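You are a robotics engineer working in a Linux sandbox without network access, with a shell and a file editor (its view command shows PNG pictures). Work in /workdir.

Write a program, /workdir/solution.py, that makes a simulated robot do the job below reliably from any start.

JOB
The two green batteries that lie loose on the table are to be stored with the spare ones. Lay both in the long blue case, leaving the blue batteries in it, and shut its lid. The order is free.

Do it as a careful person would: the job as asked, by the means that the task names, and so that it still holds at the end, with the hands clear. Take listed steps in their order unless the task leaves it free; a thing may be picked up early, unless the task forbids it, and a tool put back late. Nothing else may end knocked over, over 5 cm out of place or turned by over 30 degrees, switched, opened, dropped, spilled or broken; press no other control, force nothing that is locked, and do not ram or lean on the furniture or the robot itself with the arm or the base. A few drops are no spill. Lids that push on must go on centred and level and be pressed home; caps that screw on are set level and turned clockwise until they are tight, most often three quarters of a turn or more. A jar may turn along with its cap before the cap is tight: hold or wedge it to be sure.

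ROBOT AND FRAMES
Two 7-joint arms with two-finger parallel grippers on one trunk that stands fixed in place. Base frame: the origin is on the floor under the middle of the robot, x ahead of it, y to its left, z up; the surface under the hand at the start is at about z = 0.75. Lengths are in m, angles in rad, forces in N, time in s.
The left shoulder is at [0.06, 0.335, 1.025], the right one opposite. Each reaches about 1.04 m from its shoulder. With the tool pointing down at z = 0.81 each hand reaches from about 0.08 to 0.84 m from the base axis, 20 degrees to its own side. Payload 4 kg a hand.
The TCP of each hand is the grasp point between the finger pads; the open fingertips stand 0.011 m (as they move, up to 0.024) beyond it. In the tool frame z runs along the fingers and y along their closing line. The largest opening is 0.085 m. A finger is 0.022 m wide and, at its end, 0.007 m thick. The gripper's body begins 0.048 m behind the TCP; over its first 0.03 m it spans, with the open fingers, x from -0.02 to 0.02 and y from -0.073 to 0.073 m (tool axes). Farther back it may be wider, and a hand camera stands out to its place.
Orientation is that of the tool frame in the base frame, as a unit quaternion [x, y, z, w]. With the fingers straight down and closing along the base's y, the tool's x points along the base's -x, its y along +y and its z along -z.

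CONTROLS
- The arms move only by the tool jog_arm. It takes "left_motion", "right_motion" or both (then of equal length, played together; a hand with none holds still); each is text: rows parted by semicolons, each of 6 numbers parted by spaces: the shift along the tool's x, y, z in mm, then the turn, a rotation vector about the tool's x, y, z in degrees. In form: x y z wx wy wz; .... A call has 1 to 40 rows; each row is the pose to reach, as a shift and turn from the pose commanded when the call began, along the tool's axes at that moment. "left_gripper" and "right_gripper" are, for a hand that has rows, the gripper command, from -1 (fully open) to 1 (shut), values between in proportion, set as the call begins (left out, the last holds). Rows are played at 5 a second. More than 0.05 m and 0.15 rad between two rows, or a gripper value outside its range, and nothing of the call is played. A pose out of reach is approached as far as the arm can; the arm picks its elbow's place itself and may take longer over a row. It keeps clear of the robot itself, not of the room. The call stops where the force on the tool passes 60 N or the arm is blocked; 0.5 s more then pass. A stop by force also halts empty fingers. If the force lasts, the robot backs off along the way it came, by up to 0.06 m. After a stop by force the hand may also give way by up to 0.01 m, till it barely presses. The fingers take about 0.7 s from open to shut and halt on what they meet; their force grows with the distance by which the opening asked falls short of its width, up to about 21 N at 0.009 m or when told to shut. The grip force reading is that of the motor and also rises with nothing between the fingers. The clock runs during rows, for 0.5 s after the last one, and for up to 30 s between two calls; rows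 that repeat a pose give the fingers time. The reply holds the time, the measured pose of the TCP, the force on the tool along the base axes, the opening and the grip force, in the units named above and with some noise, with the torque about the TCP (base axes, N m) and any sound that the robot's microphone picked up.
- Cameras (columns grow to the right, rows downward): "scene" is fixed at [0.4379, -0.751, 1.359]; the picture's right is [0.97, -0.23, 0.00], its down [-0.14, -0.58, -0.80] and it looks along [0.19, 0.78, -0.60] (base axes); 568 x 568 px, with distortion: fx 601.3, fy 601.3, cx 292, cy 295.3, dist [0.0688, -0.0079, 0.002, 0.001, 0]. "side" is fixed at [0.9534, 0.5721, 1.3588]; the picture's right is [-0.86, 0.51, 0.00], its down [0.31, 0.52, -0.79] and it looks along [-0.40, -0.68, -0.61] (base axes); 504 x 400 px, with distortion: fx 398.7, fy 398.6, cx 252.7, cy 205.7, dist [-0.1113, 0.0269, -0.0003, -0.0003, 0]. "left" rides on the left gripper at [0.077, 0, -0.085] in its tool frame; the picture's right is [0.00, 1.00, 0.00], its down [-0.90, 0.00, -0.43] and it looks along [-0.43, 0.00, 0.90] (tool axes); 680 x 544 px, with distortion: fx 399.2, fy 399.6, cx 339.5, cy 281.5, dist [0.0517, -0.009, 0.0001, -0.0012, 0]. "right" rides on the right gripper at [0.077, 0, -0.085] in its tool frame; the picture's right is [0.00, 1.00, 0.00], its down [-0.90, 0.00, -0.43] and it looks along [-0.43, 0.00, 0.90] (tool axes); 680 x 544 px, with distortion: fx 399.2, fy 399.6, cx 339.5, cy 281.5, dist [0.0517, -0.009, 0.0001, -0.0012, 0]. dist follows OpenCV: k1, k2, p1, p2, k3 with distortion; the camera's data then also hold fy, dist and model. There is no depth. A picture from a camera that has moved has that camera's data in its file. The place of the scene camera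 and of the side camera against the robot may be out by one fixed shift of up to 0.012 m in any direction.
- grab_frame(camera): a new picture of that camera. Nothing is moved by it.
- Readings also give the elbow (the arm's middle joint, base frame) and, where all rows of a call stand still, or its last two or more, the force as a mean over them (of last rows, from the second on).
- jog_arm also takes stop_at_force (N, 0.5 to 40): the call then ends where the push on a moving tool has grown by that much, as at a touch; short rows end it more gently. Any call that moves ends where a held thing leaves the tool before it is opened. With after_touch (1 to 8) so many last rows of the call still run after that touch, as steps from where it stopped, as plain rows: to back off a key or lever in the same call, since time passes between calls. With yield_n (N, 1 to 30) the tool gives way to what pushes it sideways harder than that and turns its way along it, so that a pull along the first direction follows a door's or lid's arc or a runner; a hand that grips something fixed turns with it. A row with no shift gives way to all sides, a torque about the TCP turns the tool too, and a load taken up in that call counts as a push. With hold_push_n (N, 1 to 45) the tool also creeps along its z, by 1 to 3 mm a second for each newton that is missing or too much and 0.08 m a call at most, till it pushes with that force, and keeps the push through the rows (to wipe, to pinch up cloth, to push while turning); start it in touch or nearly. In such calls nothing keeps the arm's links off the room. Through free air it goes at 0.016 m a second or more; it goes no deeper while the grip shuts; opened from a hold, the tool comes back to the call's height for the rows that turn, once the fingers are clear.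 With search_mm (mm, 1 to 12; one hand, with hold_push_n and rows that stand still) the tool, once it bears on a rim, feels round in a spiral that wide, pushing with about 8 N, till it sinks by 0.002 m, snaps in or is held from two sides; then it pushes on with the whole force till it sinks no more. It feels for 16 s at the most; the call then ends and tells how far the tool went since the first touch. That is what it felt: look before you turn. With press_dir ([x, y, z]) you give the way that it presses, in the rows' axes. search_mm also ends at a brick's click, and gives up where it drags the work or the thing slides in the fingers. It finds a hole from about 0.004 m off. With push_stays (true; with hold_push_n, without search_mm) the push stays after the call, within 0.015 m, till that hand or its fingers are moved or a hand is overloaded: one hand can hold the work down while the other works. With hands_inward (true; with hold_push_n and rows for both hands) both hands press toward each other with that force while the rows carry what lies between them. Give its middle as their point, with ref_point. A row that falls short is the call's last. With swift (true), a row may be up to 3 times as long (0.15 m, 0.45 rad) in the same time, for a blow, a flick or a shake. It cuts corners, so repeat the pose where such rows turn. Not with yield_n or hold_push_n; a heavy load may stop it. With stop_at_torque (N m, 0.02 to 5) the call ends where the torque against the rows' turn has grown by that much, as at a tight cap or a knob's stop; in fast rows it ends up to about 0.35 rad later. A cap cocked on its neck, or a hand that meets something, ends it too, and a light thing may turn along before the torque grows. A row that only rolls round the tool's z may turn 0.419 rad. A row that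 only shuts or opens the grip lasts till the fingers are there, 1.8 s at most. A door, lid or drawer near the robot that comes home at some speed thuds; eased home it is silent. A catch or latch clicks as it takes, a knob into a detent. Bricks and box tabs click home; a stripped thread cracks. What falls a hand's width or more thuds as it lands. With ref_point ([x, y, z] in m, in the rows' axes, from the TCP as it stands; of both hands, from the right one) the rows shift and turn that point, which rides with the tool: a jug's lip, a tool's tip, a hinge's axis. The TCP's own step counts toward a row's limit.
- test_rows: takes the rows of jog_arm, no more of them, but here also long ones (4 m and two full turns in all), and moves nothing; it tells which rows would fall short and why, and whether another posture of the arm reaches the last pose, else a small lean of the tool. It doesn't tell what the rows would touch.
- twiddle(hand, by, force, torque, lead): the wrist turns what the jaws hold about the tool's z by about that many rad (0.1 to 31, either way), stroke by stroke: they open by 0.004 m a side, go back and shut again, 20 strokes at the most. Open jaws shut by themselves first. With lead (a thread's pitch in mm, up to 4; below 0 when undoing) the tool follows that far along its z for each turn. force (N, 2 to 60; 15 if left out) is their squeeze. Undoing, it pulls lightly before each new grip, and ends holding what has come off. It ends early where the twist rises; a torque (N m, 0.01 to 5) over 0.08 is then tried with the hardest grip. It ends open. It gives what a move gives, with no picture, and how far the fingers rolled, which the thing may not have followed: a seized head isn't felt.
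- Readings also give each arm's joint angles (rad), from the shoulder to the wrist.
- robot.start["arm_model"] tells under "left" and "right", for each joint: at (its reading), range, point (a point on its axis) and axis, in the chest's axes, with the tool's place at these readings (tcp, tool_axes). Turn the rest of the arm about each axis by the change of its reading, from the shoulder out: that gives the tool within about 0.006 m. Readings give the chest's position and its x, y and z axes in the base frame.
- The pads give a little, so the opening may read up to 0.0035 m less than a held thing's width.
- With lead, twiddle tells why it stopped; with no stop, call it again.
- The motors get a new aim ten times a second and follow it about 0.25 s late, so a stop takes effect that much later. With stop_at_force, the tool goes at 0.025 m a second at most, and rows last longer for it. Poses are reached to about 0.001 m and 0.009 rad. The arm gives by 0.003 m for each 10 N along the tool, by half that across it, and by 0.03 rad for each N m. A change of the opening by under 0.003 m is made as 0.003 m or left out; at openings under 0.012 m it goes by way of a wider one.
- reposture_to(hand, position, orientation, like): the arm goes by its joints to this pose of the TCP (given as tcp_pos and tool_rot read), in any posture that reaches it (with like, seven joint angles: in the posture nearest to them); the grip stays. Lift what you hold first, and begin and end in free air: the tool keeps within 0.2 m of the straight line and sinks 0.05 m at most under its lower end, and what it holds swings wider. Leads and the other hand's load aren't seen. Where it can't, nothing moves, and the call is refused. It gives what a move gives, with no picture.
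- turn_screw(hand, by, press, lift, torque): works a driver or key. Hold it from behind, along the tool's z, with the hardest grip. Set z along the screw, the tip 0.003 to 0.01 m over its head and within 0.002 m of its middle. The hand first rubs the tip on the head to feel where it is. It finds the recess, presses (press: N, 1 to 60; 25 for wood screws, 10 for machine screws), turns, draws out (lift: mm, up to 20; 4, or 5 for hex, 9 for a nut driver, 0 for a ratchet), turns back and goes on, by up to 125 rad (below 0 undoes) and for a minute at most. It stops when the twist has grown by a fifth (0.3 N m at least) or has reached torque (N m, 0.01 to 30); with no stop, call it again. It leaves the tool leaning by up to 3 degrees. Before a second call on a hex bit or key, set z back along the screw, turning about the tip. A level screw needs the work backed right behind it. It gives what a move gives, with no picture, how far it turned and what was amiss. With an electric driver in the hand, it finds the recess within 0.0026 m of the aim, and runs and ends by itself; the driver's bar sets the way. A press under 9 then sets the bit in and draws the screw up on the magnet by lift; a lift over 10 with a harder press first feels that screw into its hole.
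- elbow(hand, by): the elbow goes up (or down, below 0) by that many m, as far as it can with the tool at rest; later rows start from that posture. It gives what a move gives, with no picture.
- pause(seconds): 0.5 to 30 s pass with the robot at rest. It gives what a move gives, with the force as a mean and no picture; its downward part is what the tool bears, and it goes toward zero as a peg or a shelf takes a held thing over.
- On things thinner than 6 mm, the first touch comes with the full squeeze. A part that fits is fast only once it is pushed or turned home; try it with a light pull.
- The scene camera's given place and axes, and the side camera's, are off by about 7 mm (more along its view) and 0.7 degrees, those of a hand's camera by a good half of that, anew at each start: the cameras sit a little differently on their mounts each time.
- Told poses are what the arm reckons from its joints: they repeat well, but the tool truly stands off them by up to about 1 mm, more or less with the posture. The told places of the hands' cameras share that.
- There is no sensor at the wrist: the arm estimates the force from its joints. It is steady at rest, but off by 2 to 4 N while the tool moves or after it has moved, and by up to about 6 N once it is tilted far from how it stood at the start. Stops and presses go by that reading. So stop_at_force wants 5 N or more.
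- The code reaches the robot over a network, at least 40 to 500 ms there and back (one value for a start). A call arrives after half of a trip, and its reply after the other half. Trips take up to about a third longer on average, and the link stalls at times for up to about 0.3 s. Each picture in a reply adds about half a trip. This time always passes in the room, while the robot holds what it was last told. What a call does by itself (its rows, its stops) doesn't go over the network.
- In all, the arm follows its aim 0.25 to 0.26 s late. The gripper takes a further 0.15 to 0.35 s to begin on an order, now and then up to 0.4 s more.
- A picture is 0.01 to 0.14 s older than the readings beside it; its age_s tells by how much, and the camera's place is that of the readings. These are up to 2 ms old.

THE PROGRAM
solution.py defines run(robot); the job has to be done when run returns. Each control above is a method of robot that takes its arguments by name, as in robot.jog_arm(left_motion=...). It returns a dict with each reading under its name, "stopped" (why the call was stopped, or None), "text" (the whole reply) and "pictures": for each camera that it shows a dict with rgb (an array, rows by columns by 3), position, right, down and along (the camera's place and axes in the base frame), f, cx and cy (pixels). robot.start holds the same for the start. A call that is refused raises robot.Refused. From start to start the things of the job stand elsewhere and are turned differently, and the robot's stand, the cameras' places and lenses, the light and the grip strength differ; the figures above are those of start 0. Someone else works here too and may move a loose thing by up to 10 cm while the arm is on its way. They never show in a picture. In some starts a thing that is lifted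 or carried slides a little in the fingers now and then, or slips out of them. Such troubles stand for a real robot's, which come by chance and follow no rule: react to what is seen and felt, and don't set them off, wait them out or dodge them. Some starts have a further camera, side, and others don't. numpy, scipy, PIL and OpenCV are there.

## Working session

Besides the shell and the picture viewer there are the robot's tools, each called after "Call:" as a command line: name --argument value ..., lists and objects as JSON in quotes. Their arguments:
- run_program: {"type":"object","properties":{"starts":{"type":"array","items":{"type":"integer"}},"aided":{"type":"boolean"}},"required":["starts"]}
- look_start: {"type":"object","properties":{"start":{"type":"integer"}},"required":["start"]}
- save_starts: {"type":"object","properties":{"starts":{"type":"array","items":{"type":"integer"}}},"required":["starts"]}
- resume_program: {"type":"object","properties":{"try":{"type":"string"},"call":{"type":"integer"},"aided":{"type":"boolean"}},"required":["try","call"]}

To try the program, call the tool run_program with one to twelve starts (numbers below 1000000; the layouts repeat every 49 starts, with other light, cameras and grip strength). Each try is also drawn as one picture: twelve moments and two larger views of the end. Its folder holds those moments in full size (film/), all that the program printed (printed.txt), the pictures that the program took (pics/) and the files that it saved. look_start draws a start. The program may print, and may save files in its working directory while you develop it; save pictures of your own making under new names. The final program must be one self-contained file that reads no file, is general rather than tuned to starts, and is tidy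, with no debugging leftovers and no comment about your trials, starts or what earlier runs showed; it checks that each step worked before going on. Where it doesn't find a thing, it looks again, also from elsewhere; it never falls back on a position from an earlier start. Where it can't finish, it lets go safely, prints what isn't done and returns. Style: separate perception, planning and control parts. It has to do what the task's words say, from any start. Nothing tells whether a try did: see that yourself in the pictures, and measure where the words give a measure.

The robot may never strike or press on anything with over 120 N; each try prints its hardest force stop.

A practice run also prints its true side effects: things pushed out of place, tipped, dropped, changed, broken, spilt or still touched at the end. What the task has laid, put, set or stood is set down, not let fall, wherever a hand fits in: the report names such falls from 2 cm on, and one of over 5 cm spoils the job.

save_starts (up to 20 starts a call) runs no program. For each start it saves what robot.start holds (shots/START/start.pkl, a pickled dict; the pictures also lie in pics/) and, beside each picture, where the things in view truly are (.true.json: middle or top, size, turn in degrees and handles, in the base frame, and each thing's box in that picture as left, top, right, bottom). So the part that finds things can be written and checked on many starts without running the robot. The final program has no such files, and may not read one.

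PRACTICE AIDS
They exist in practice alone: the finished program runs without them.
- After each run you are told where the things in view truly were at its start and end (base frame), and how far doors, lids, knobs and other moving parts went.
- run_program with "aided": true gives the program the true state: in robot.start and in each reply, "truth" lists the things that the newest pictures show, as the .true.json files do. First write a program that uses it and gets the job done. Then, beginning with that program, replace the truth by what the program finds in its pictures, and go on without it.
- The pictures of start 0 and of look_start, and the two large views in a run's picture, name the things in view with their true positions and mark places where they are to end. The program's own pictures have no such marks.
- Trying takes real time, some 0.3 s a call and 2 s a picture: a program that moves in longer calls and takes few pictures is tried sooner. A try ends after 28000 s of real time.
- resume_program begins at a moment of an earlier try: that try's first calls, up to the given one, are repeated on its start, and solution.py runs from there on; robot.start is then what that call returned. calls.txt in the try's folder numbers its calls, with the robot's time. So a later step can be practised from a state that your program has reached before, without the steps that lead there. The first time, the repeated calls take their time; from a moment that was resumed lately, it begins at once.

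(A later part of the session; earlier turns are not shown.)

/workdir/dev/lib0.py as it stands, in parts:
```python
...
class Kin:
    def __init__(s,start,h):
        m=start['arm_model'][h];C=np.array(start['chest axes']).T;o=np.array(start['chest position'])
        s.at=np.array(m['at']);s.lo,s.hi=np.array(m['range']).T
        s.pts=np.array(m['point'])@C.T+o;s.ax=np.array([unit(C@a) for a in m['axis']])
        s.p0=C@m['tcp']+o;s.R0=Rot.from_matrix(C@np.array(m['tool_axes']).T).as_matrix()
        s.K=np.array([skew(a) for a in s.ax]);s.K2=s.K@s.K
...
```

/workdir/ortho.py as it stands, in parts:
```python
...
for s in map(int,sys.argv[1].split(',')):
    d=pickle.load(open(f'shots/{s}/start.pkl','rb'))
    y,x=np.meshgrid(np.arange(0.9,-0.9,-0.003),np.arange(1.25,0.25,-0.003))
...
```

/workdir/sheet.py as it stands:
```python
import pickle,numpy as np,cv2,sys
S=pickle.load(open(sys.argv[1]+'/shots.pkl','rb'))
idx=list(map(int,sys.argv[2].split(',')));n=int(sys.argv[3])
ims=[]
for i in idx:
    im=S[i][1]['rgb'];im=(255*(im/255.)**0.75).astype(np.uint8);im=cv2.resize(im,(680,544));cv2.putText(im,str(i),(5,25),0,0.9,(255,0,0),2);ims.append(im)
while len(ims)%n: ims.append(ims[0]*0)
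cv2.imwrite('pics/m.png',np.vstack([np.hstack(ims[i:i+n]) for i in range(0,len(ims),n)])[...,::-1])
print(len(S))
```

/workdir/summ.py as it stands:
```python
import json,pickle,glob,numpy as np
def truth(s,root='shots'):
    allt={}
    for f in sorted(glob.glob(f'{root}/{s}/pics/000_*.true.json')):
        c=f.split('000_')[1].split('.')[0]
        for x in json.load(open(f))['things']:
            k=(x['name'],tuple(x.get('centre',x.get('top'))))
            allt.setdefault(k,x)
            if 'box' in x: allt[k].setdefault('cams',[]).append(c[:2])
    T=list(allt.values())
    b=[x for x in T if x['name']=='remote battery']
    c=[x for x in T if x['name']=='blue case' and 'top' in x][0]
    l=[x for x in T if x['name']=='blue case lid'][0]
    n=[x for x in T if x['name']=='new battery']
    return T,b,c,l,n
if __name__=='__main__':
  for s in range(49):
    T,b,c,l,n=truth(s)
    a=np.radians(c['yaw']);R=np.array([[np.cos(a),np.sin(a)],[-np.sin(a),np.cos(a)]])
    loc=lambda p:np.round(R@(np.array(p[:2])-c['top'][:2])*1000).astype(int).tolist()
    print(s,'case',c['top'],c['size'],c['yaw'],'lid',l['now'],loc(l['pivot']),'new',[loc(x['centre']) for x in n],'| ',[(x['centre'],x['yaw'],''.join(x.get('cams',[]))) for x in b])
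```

View /workdir/pics/m.png

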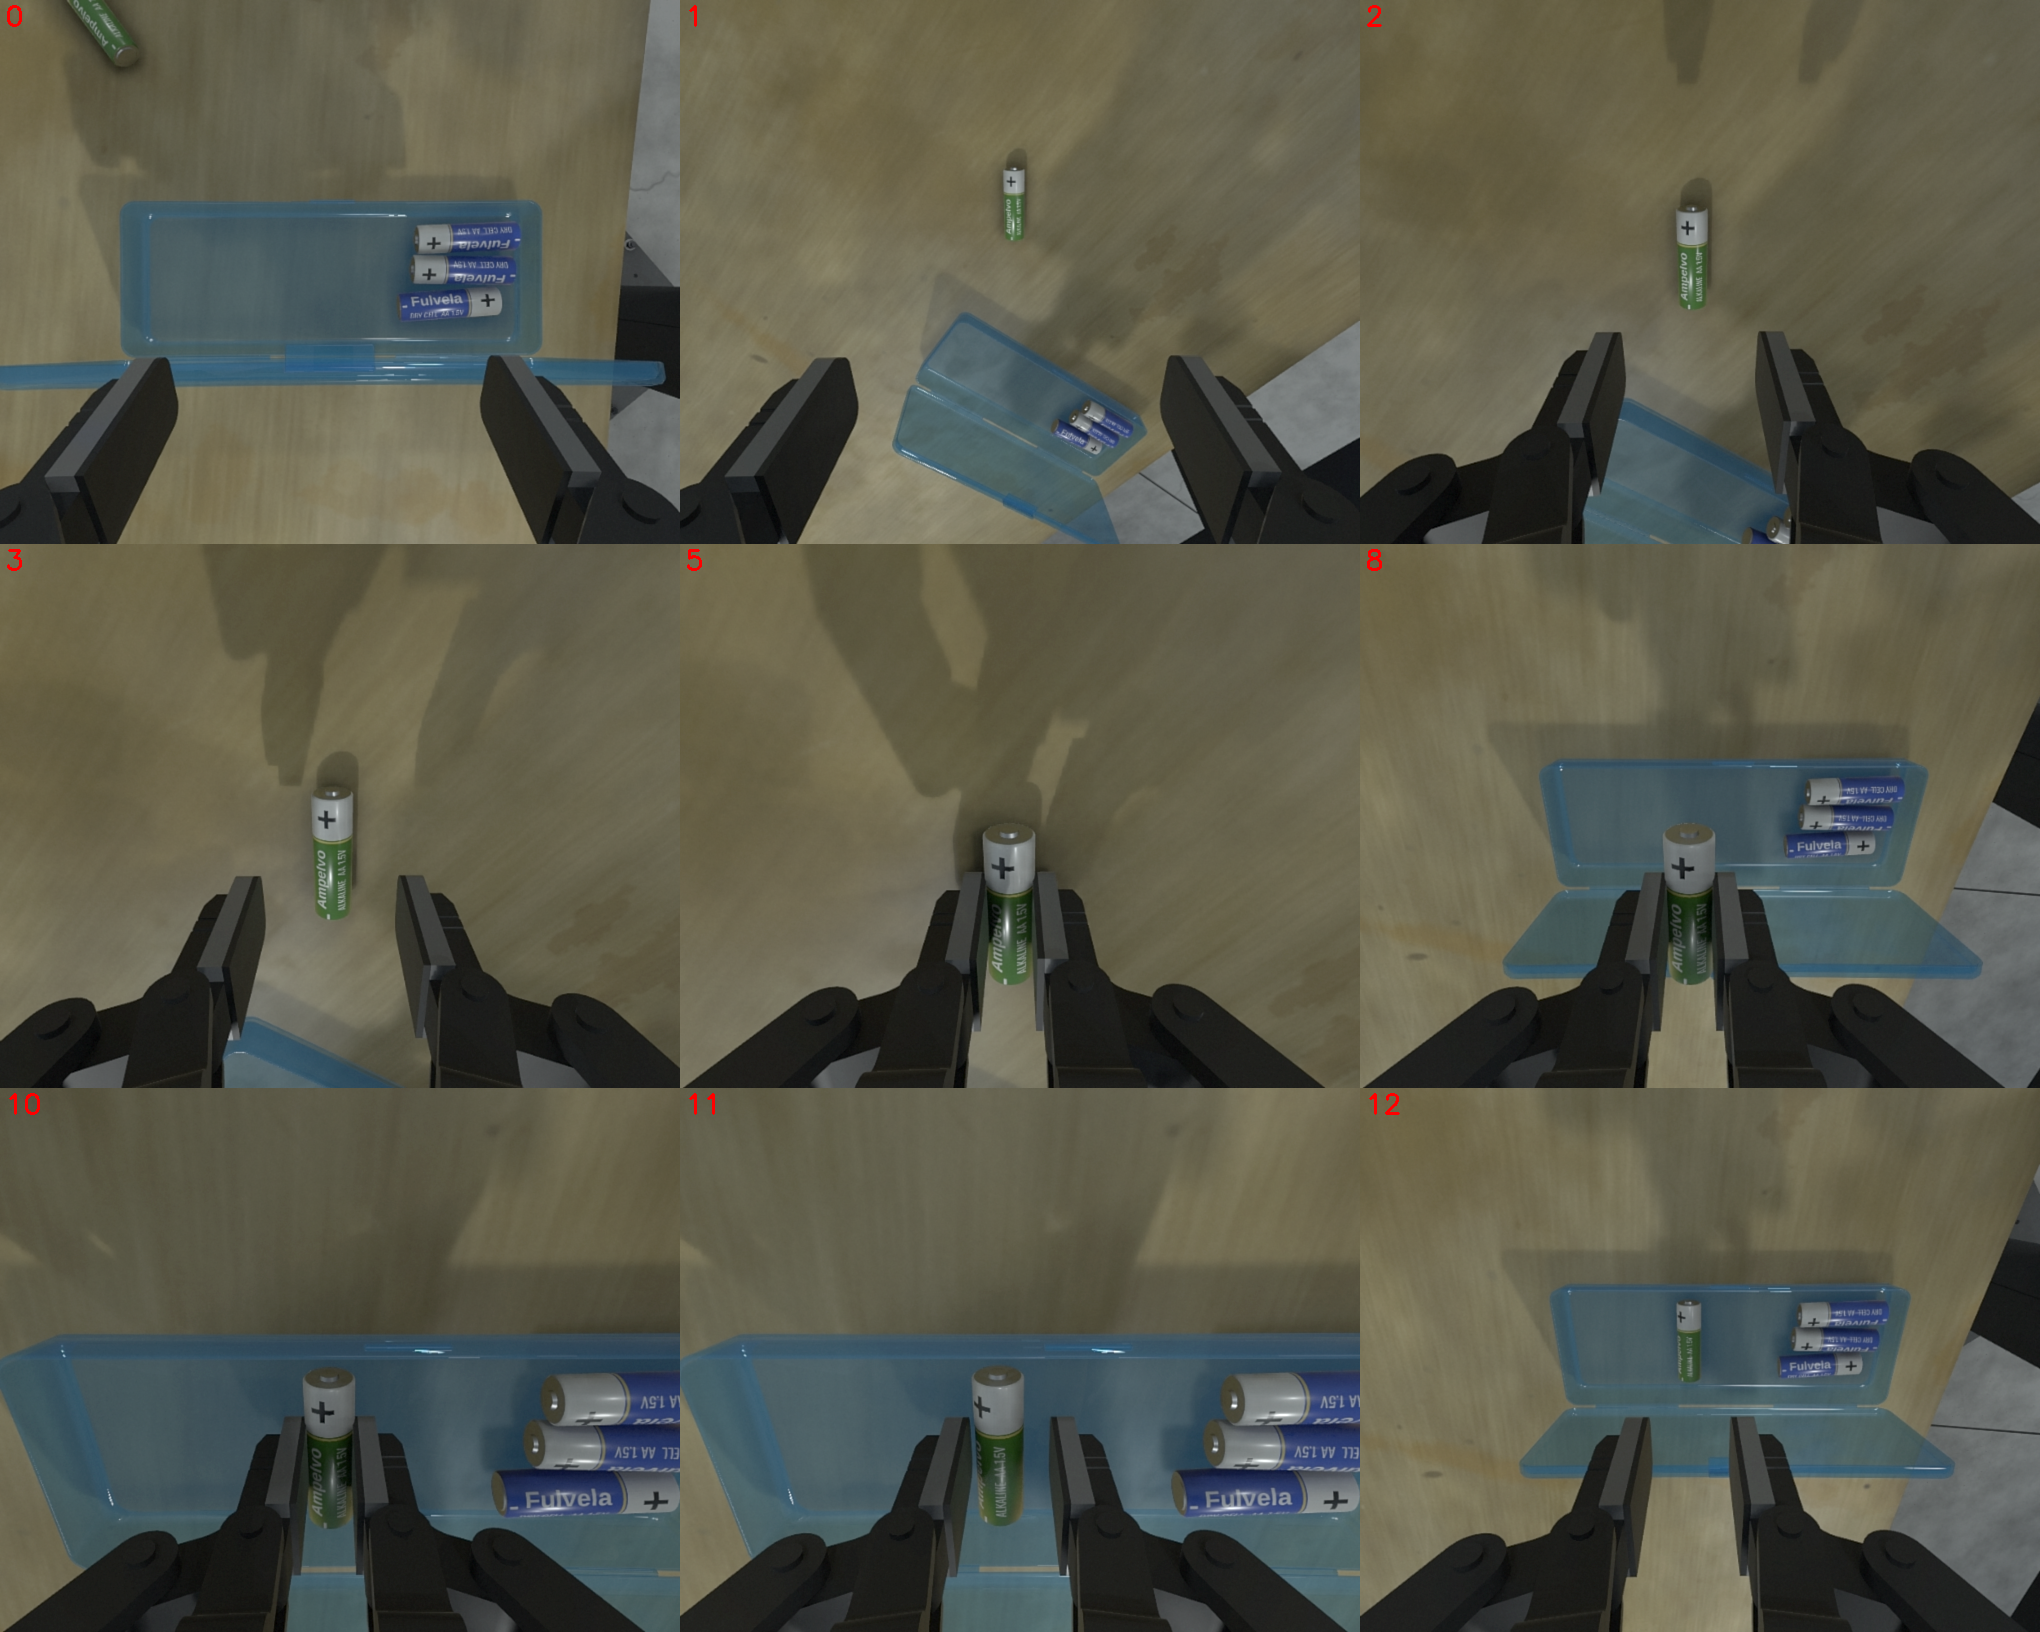

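```bash
cd /workdir; python3 sheet.py runs/005_start1 13,16,19,23,32,33 3
```

```text
34
```

View /workdir/pics/m.png

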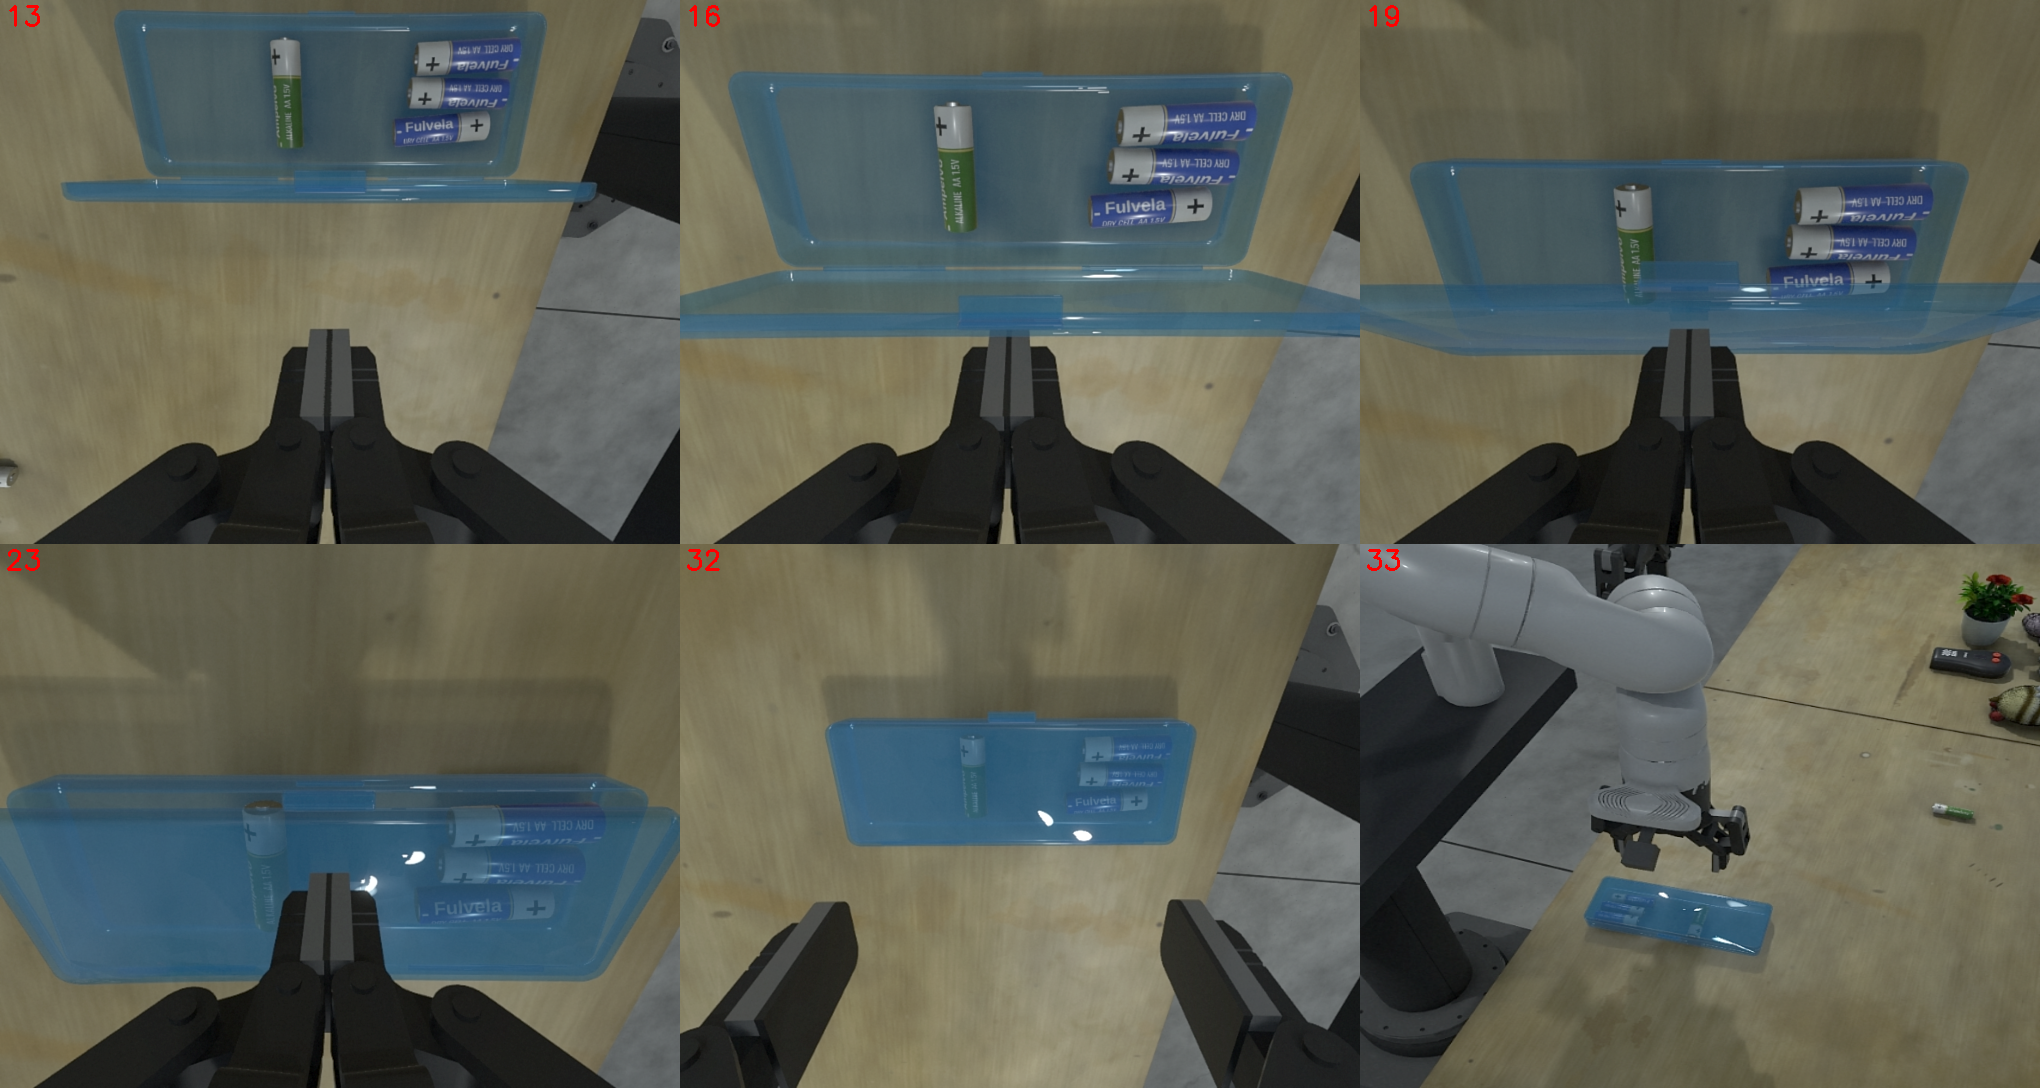

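```bash
cd /workdir; cat > col.py <<'E'
import pickle,numpy as np,cv2,sys
from summ import truth
def und(c):
    K=np.array([[c['f'],0,c['cx']],[0,c['fy'],c['cy']],[0,0,1]]);return cv2.undistort(c['rgb'],K,np.array(c['dist'])),K
def proj(c,K,P):
    q=(np.array(P)-c['position'])@np.array([c['right'],c['down'],c['along']]).T@K.T;return q[...,:2]/q[...,2:]
H={k:np.zeros((400,400)) for k in('table','case','green','floor')}
rows=[]
for s in range(49):
    d=pickle.load(open(f'shots/{s}/start.pkl','rb'));T,b,cs,l,n=truth(s)
    for cam,c in d['pictures'].items():
        im,K=und(c);im=cv2.GaussianBlur(im.astype(np.float32),(0,0),0.8)
        L=np.log(im+4);ch=np.stack([L[...,0]-L[...,1],L[...,2]-L[...,1]],-1)
        yel=(ch[...,0]-ch[...,1]>0.25)&(im.sum(-1)>60)
        ref=np.median(ch[yel],0);rows.append((s,cam,*ref,np.median(im[yel][:,1]),yel.mean()))
        rel=ch-ref
        def add(k,P):
            uv=np.round(proj(c,K,P)).astype(int);ok=(uv[:,0]>=0)&(uv[:,1]>=0)&(uv[:,0]<im.shape[1])&(uv[:,1]<(im.shape[0] if cam[0]=='s' else 330))
            v=rel[uv[ok,1],uv[ok,0]];H[k]+=np.histogram2d(v[:,1],v[:,0],400,[[-0.8,1.6],[-1.6,0.8]])[0]
        r=np.random.rand(3000,2)-.5
        a=np.radians(cs['yaw']);ex=np.array([np.cos(a),np.sin(a),0]);ey=np.array([-ex[1],ex[0],0])
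        add('case',cs['top']+np.outer(r[:,0]*0.1+0.03,ex)+np.outer(r[:,1]*0.04,ey))
        add('case',np.array(l['centre'])+np.outer(r[:,0]*0.16,ex)+np.outer(r[:,1]*0.05,[0,0,1]))
        if cam[0]!='s': add('table',np.c_[0.75+r[:,0]*0.4,r[:,1]*0.6,r[:,0]*0+.75]); add('floor',np.c_[0.25+r[:,0]*0.1,r[:,1]*0.6,r[:,0]*0+.75])
        for x in b: add('green',np.array(x['centre'])+np.c_[r[:300]*0.04,r[:300,0]*0])
R=np.array([r[2:] for r in rows]);print(np.percentile(R,[0,5,50,95,100],axis=0).round(2))
ims=[]
for k in H:
    im=cv2.applyColorMap((255*np.log1p(H[k])/np.log1p(H[k].max())).astype(np.uint8),cv2.COLORMAP_INFERNO);im=cv2.resize(im,(600,600))
    for v in np.arange(-1.6,1.61,0.2):
        x=int((v+1.6)/2.4*600);y=int((v+0.8)/2.4*600);cv2.line(im,(x,0),(x,599),(70,70,70));cv2.line(im,(0,y),(599,y),(70,70,70));cv2.putText(im,'%.1f'%v,(x,12),0,.35,(255,255,255));cv2.putText(im,'%.1f'%v,(0,y),0,.35,(255,255,255))
    cv2.putText(im,k,(40,580),0,1,(255,255,255));ims.append(im)
cv2.imwrite('pics/m.png',np.vstack([np.hstack(ims[:2]),np.hstack(ims[2:])]))
E
python3 col.py
```

```text
[[-1.0000e-02 -4.5000e-01  5.0790e+01  2.0000e-02]
 [ 3.0000e-02 -4.2000e-01  6.4280e+01  3.4000e-01]
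 [ 8.0000e-02 -3.3000e-01  8.0650e+01  5.2000e-01]
 [ 1.5000e-01 -2.7000e-01  9.8850e+01  6.9000e-01]
 [ 2.0000e-01 -2.6000e-01  1.0668e+02  7.8000e-01]]
```

View /workdir/pics/m.png

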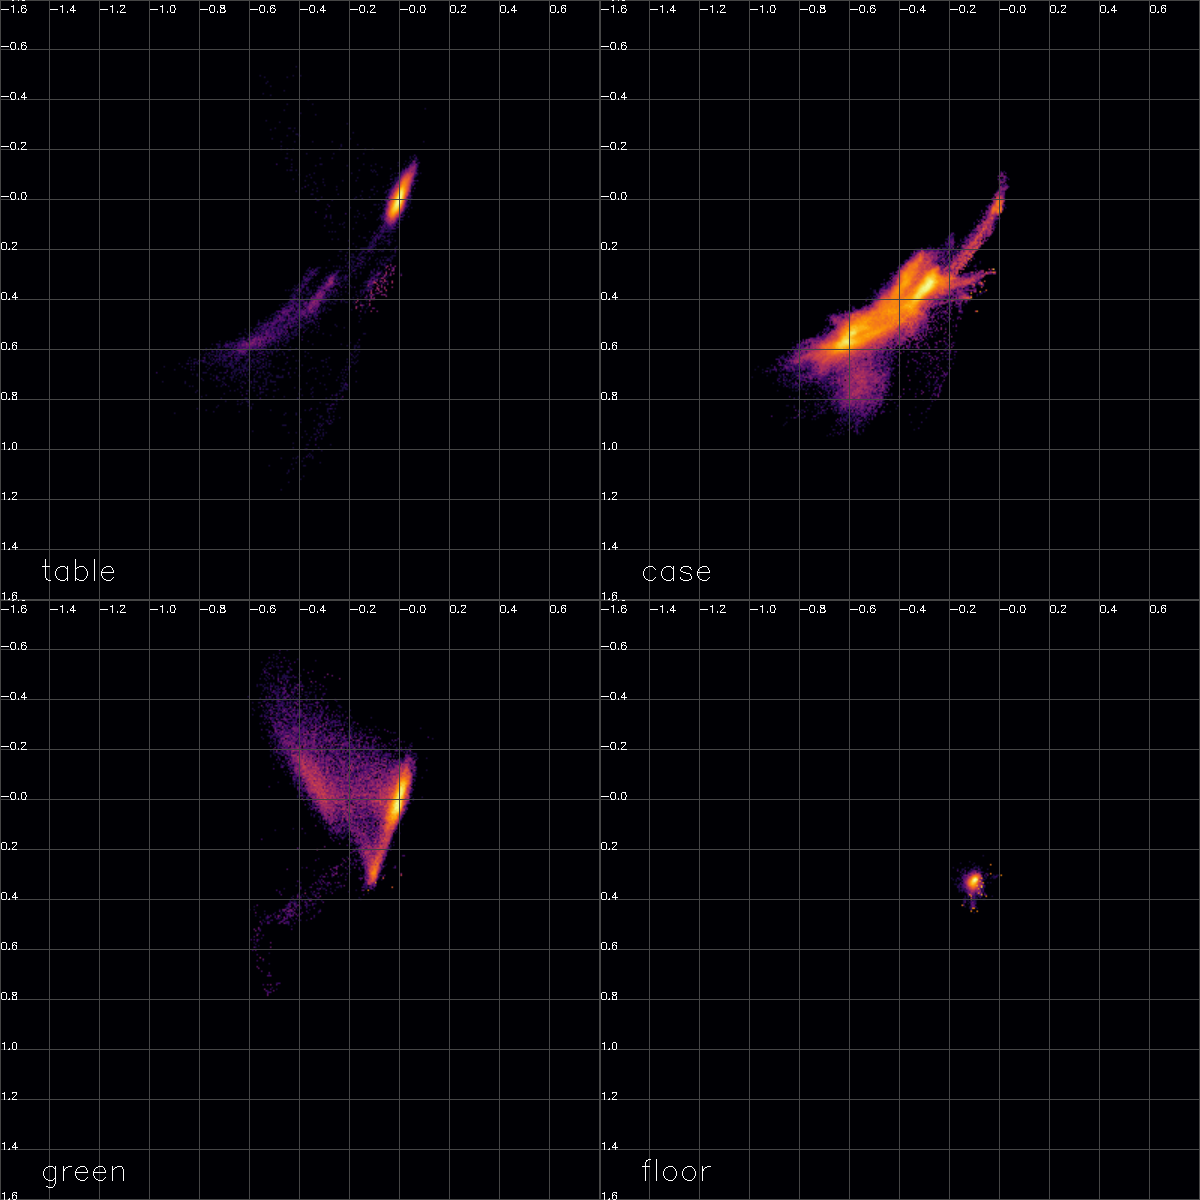

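```bash
cd /workdir; cat > cls.py <<'E'
import pickle,numpy as np,cv2,sys
def ramp(v,a,b): return np.clip((v-a)/(b-a),0,1)
def classes(c):
    K=np.array([[c['f'],0,c['cx']],[0,c['fy'],c['cy']],[0,0,1]]);rgb=cv2.undistort(c['rgb'],K,np.array(c['dist']))
    im=cv2.GaussianBlur(rgb.astype(np.float32),(0,0),0.8)
    L=np.log(im+4);r=L[...,0]-L[...,1];b=L[...,2]-L[...,1]
    yel=(r-b>0.25)&(im.sum(-1)>60)
    r-=np.median(r[yel]);b-=np.median(b[yel]);t=-(r+0.3*b)
    lit=ramp(im.max(-1),15,30)
    cool=ramp(b,0.10,0.22);tint=ramp(t,0.06,0.15)
    wood=(1-cool)*(1-tint)*lit;cyan=cool*tint*lit;green=(1-cool)*ramp(t,0.1,0.25)*lit;pale=cool*(1-tint)*lit
    deep=ramp(b+0.5*r,0.35,0.5)*lit
    v=wood[...,None]*[120,70,30]+cyan[...,None]*[0,200,255]+green[...,None]*[0,255,0]+pale[...,None]*[200,200,200]
    v=v*(1-deep[...,None])+deep[...,None]*[255,0,255]
    return rgb,np.clip(v,0,255).astype(np.uint8)
if __name__=='__main__':
    P=[pickle.load(open(f'shots/{s}/start.pkl','rb'))['pictures'][c] for s,c in((5,'scene'),(44,'left'),(0,'right'),(4,'scene'),(7,'side'))]
    S=pickle.load(open('runs/005_start1/shots.pkl','rb'));P+=[S[i][1] for i in(3,8,10,32)]
    ims=[cv2.resize(classes(c)[1],(600,480)) for c in P]
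    cv2.imwrite('pics/m.png',np.vstack([np.hstack(ims[i:i+3]) for i in range(0,9,3)])[...,::-1])
E
python3 cls.py
```

```text
(no output)
```

View /workdir/pics/m.png

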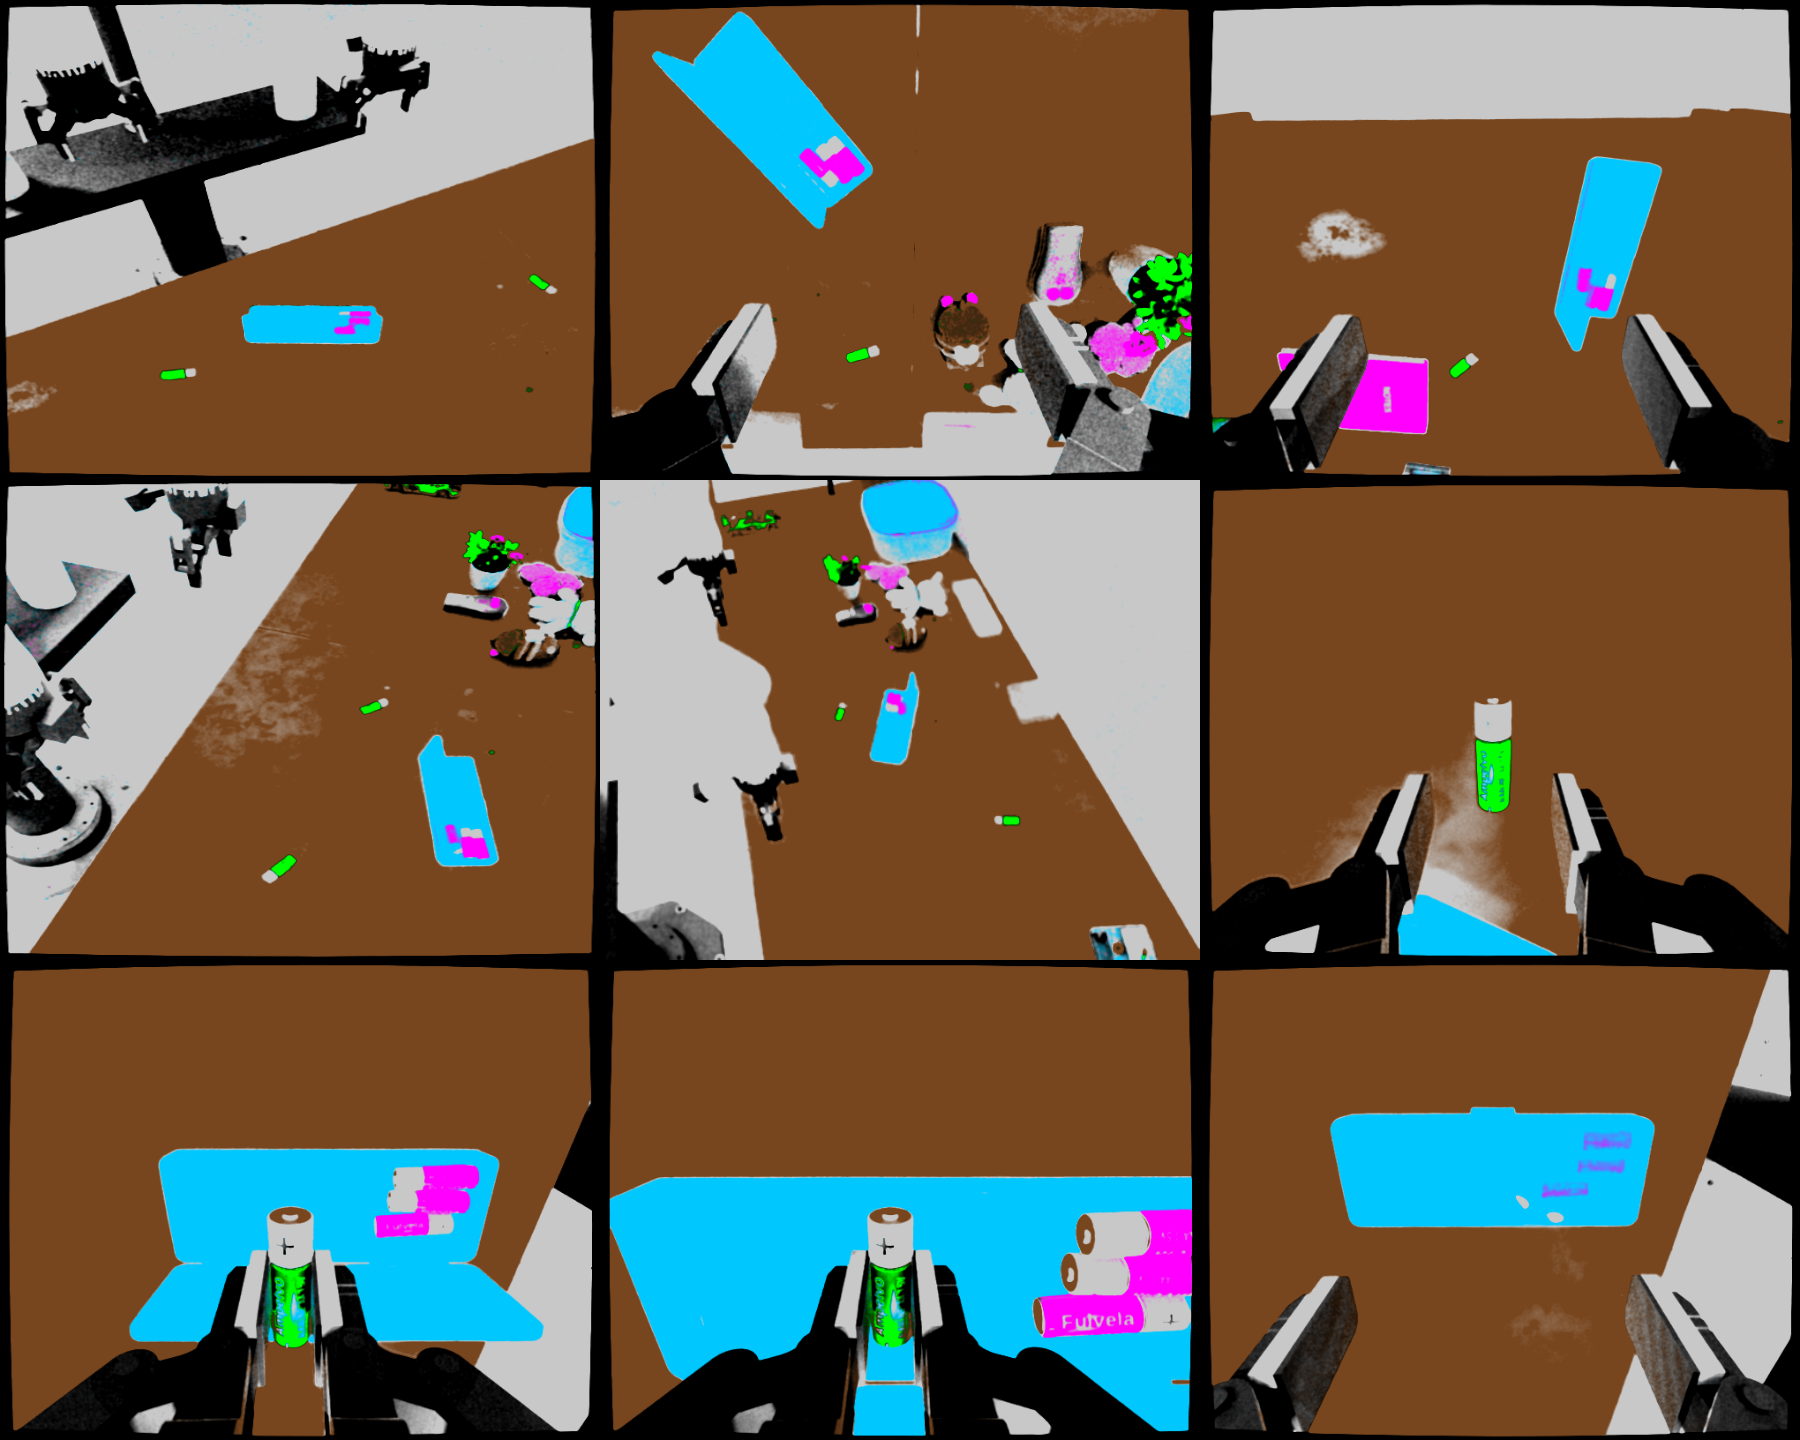

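```bash
cd /workdir; cat > z.py <<'E'
import pickle,numpy as np,cv2
from cls import classes
from scipy.spatial.transform import Rotation as Rot
ims=[]
for s,h in((1,'right'),(5,'left'),(7,'right'),(20,'left')):
    d=pickle.load(open(f'shots/{s}/start.pkl','rb'));c=d['pictures'][h];rgb,_=classes(c)
    R=Rot.from_quat(d[h+'_tool_rot']).as_matrix();p=np.array(d[h+'_tcp_pos'])
    Rc=np.array([c['right'],c['down'],c['along']]);print(R.T@(c['position']-p),(Rc@R).round(3).tolist())
    K=np.array([[c['f'],0,c['cx']],[0,c['fy'],c['cy']],[0,0,1]])
    im=(255*(rgb/255.)**0.55).astype(np.uint8);im=cv2.resize(im,None,fx=3,fy=3,interpolation=cv2.INTER_CUBIC)
    for sg in(-1,1):
        Q=np.array([[11,42.6,11],[11,49.6,11],[11,49.6,-26.5],[11,42.6,-26.5],[11,42.6,11],[-11,42.6,11],[-11,42.6,-26.5],[11,42.6,-26.5]])*[1,sg,1]/1000
        q=(p+Q@R.T-c['position'])@Rc.T@K.T;uv=q[:,:2]/q[:,2:]
        cv2.polylines(im,[np.round((uv+.5)*3-.5).astype(np.int32)],False,(255,0,0))
    ims.append(np.hstack([im[990:1600,100:650],im[990:1600,1390:1940]]))
cv2.imwrite('pics/m.png',np.vstack([np.hstack(ims[:2]),np.hstack(ims[2:])])[...,::-1])
E
python3 z.py
```

```text
[ 0.077   0.     -0.0843] [[-0.0, 1.0, 0.001], [-0.902, 0.0, -0.431], [-0.431, -0.001, 0.902]]
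[ 0.0771  0.0009 -0.085 ] [[0.001, 1.0, -0.0], [-0.903, 0.001, -0.43], [-0.43, 0.0, 0.903]]
[ 7.69006472e-02  7.64016180e-05 -8.44003236e-02] [[-0.002, 1.0, 0.0], [-0.903, -0.002, -0.429], [-0.429, -0.001, 0.903]]
[ 0.077  -0.0006 -0.0847] [[0.001, 1.0, 0.002], [-0.903, 0.001, -0.43], [-0.43, -0.001, 0.903]]
```

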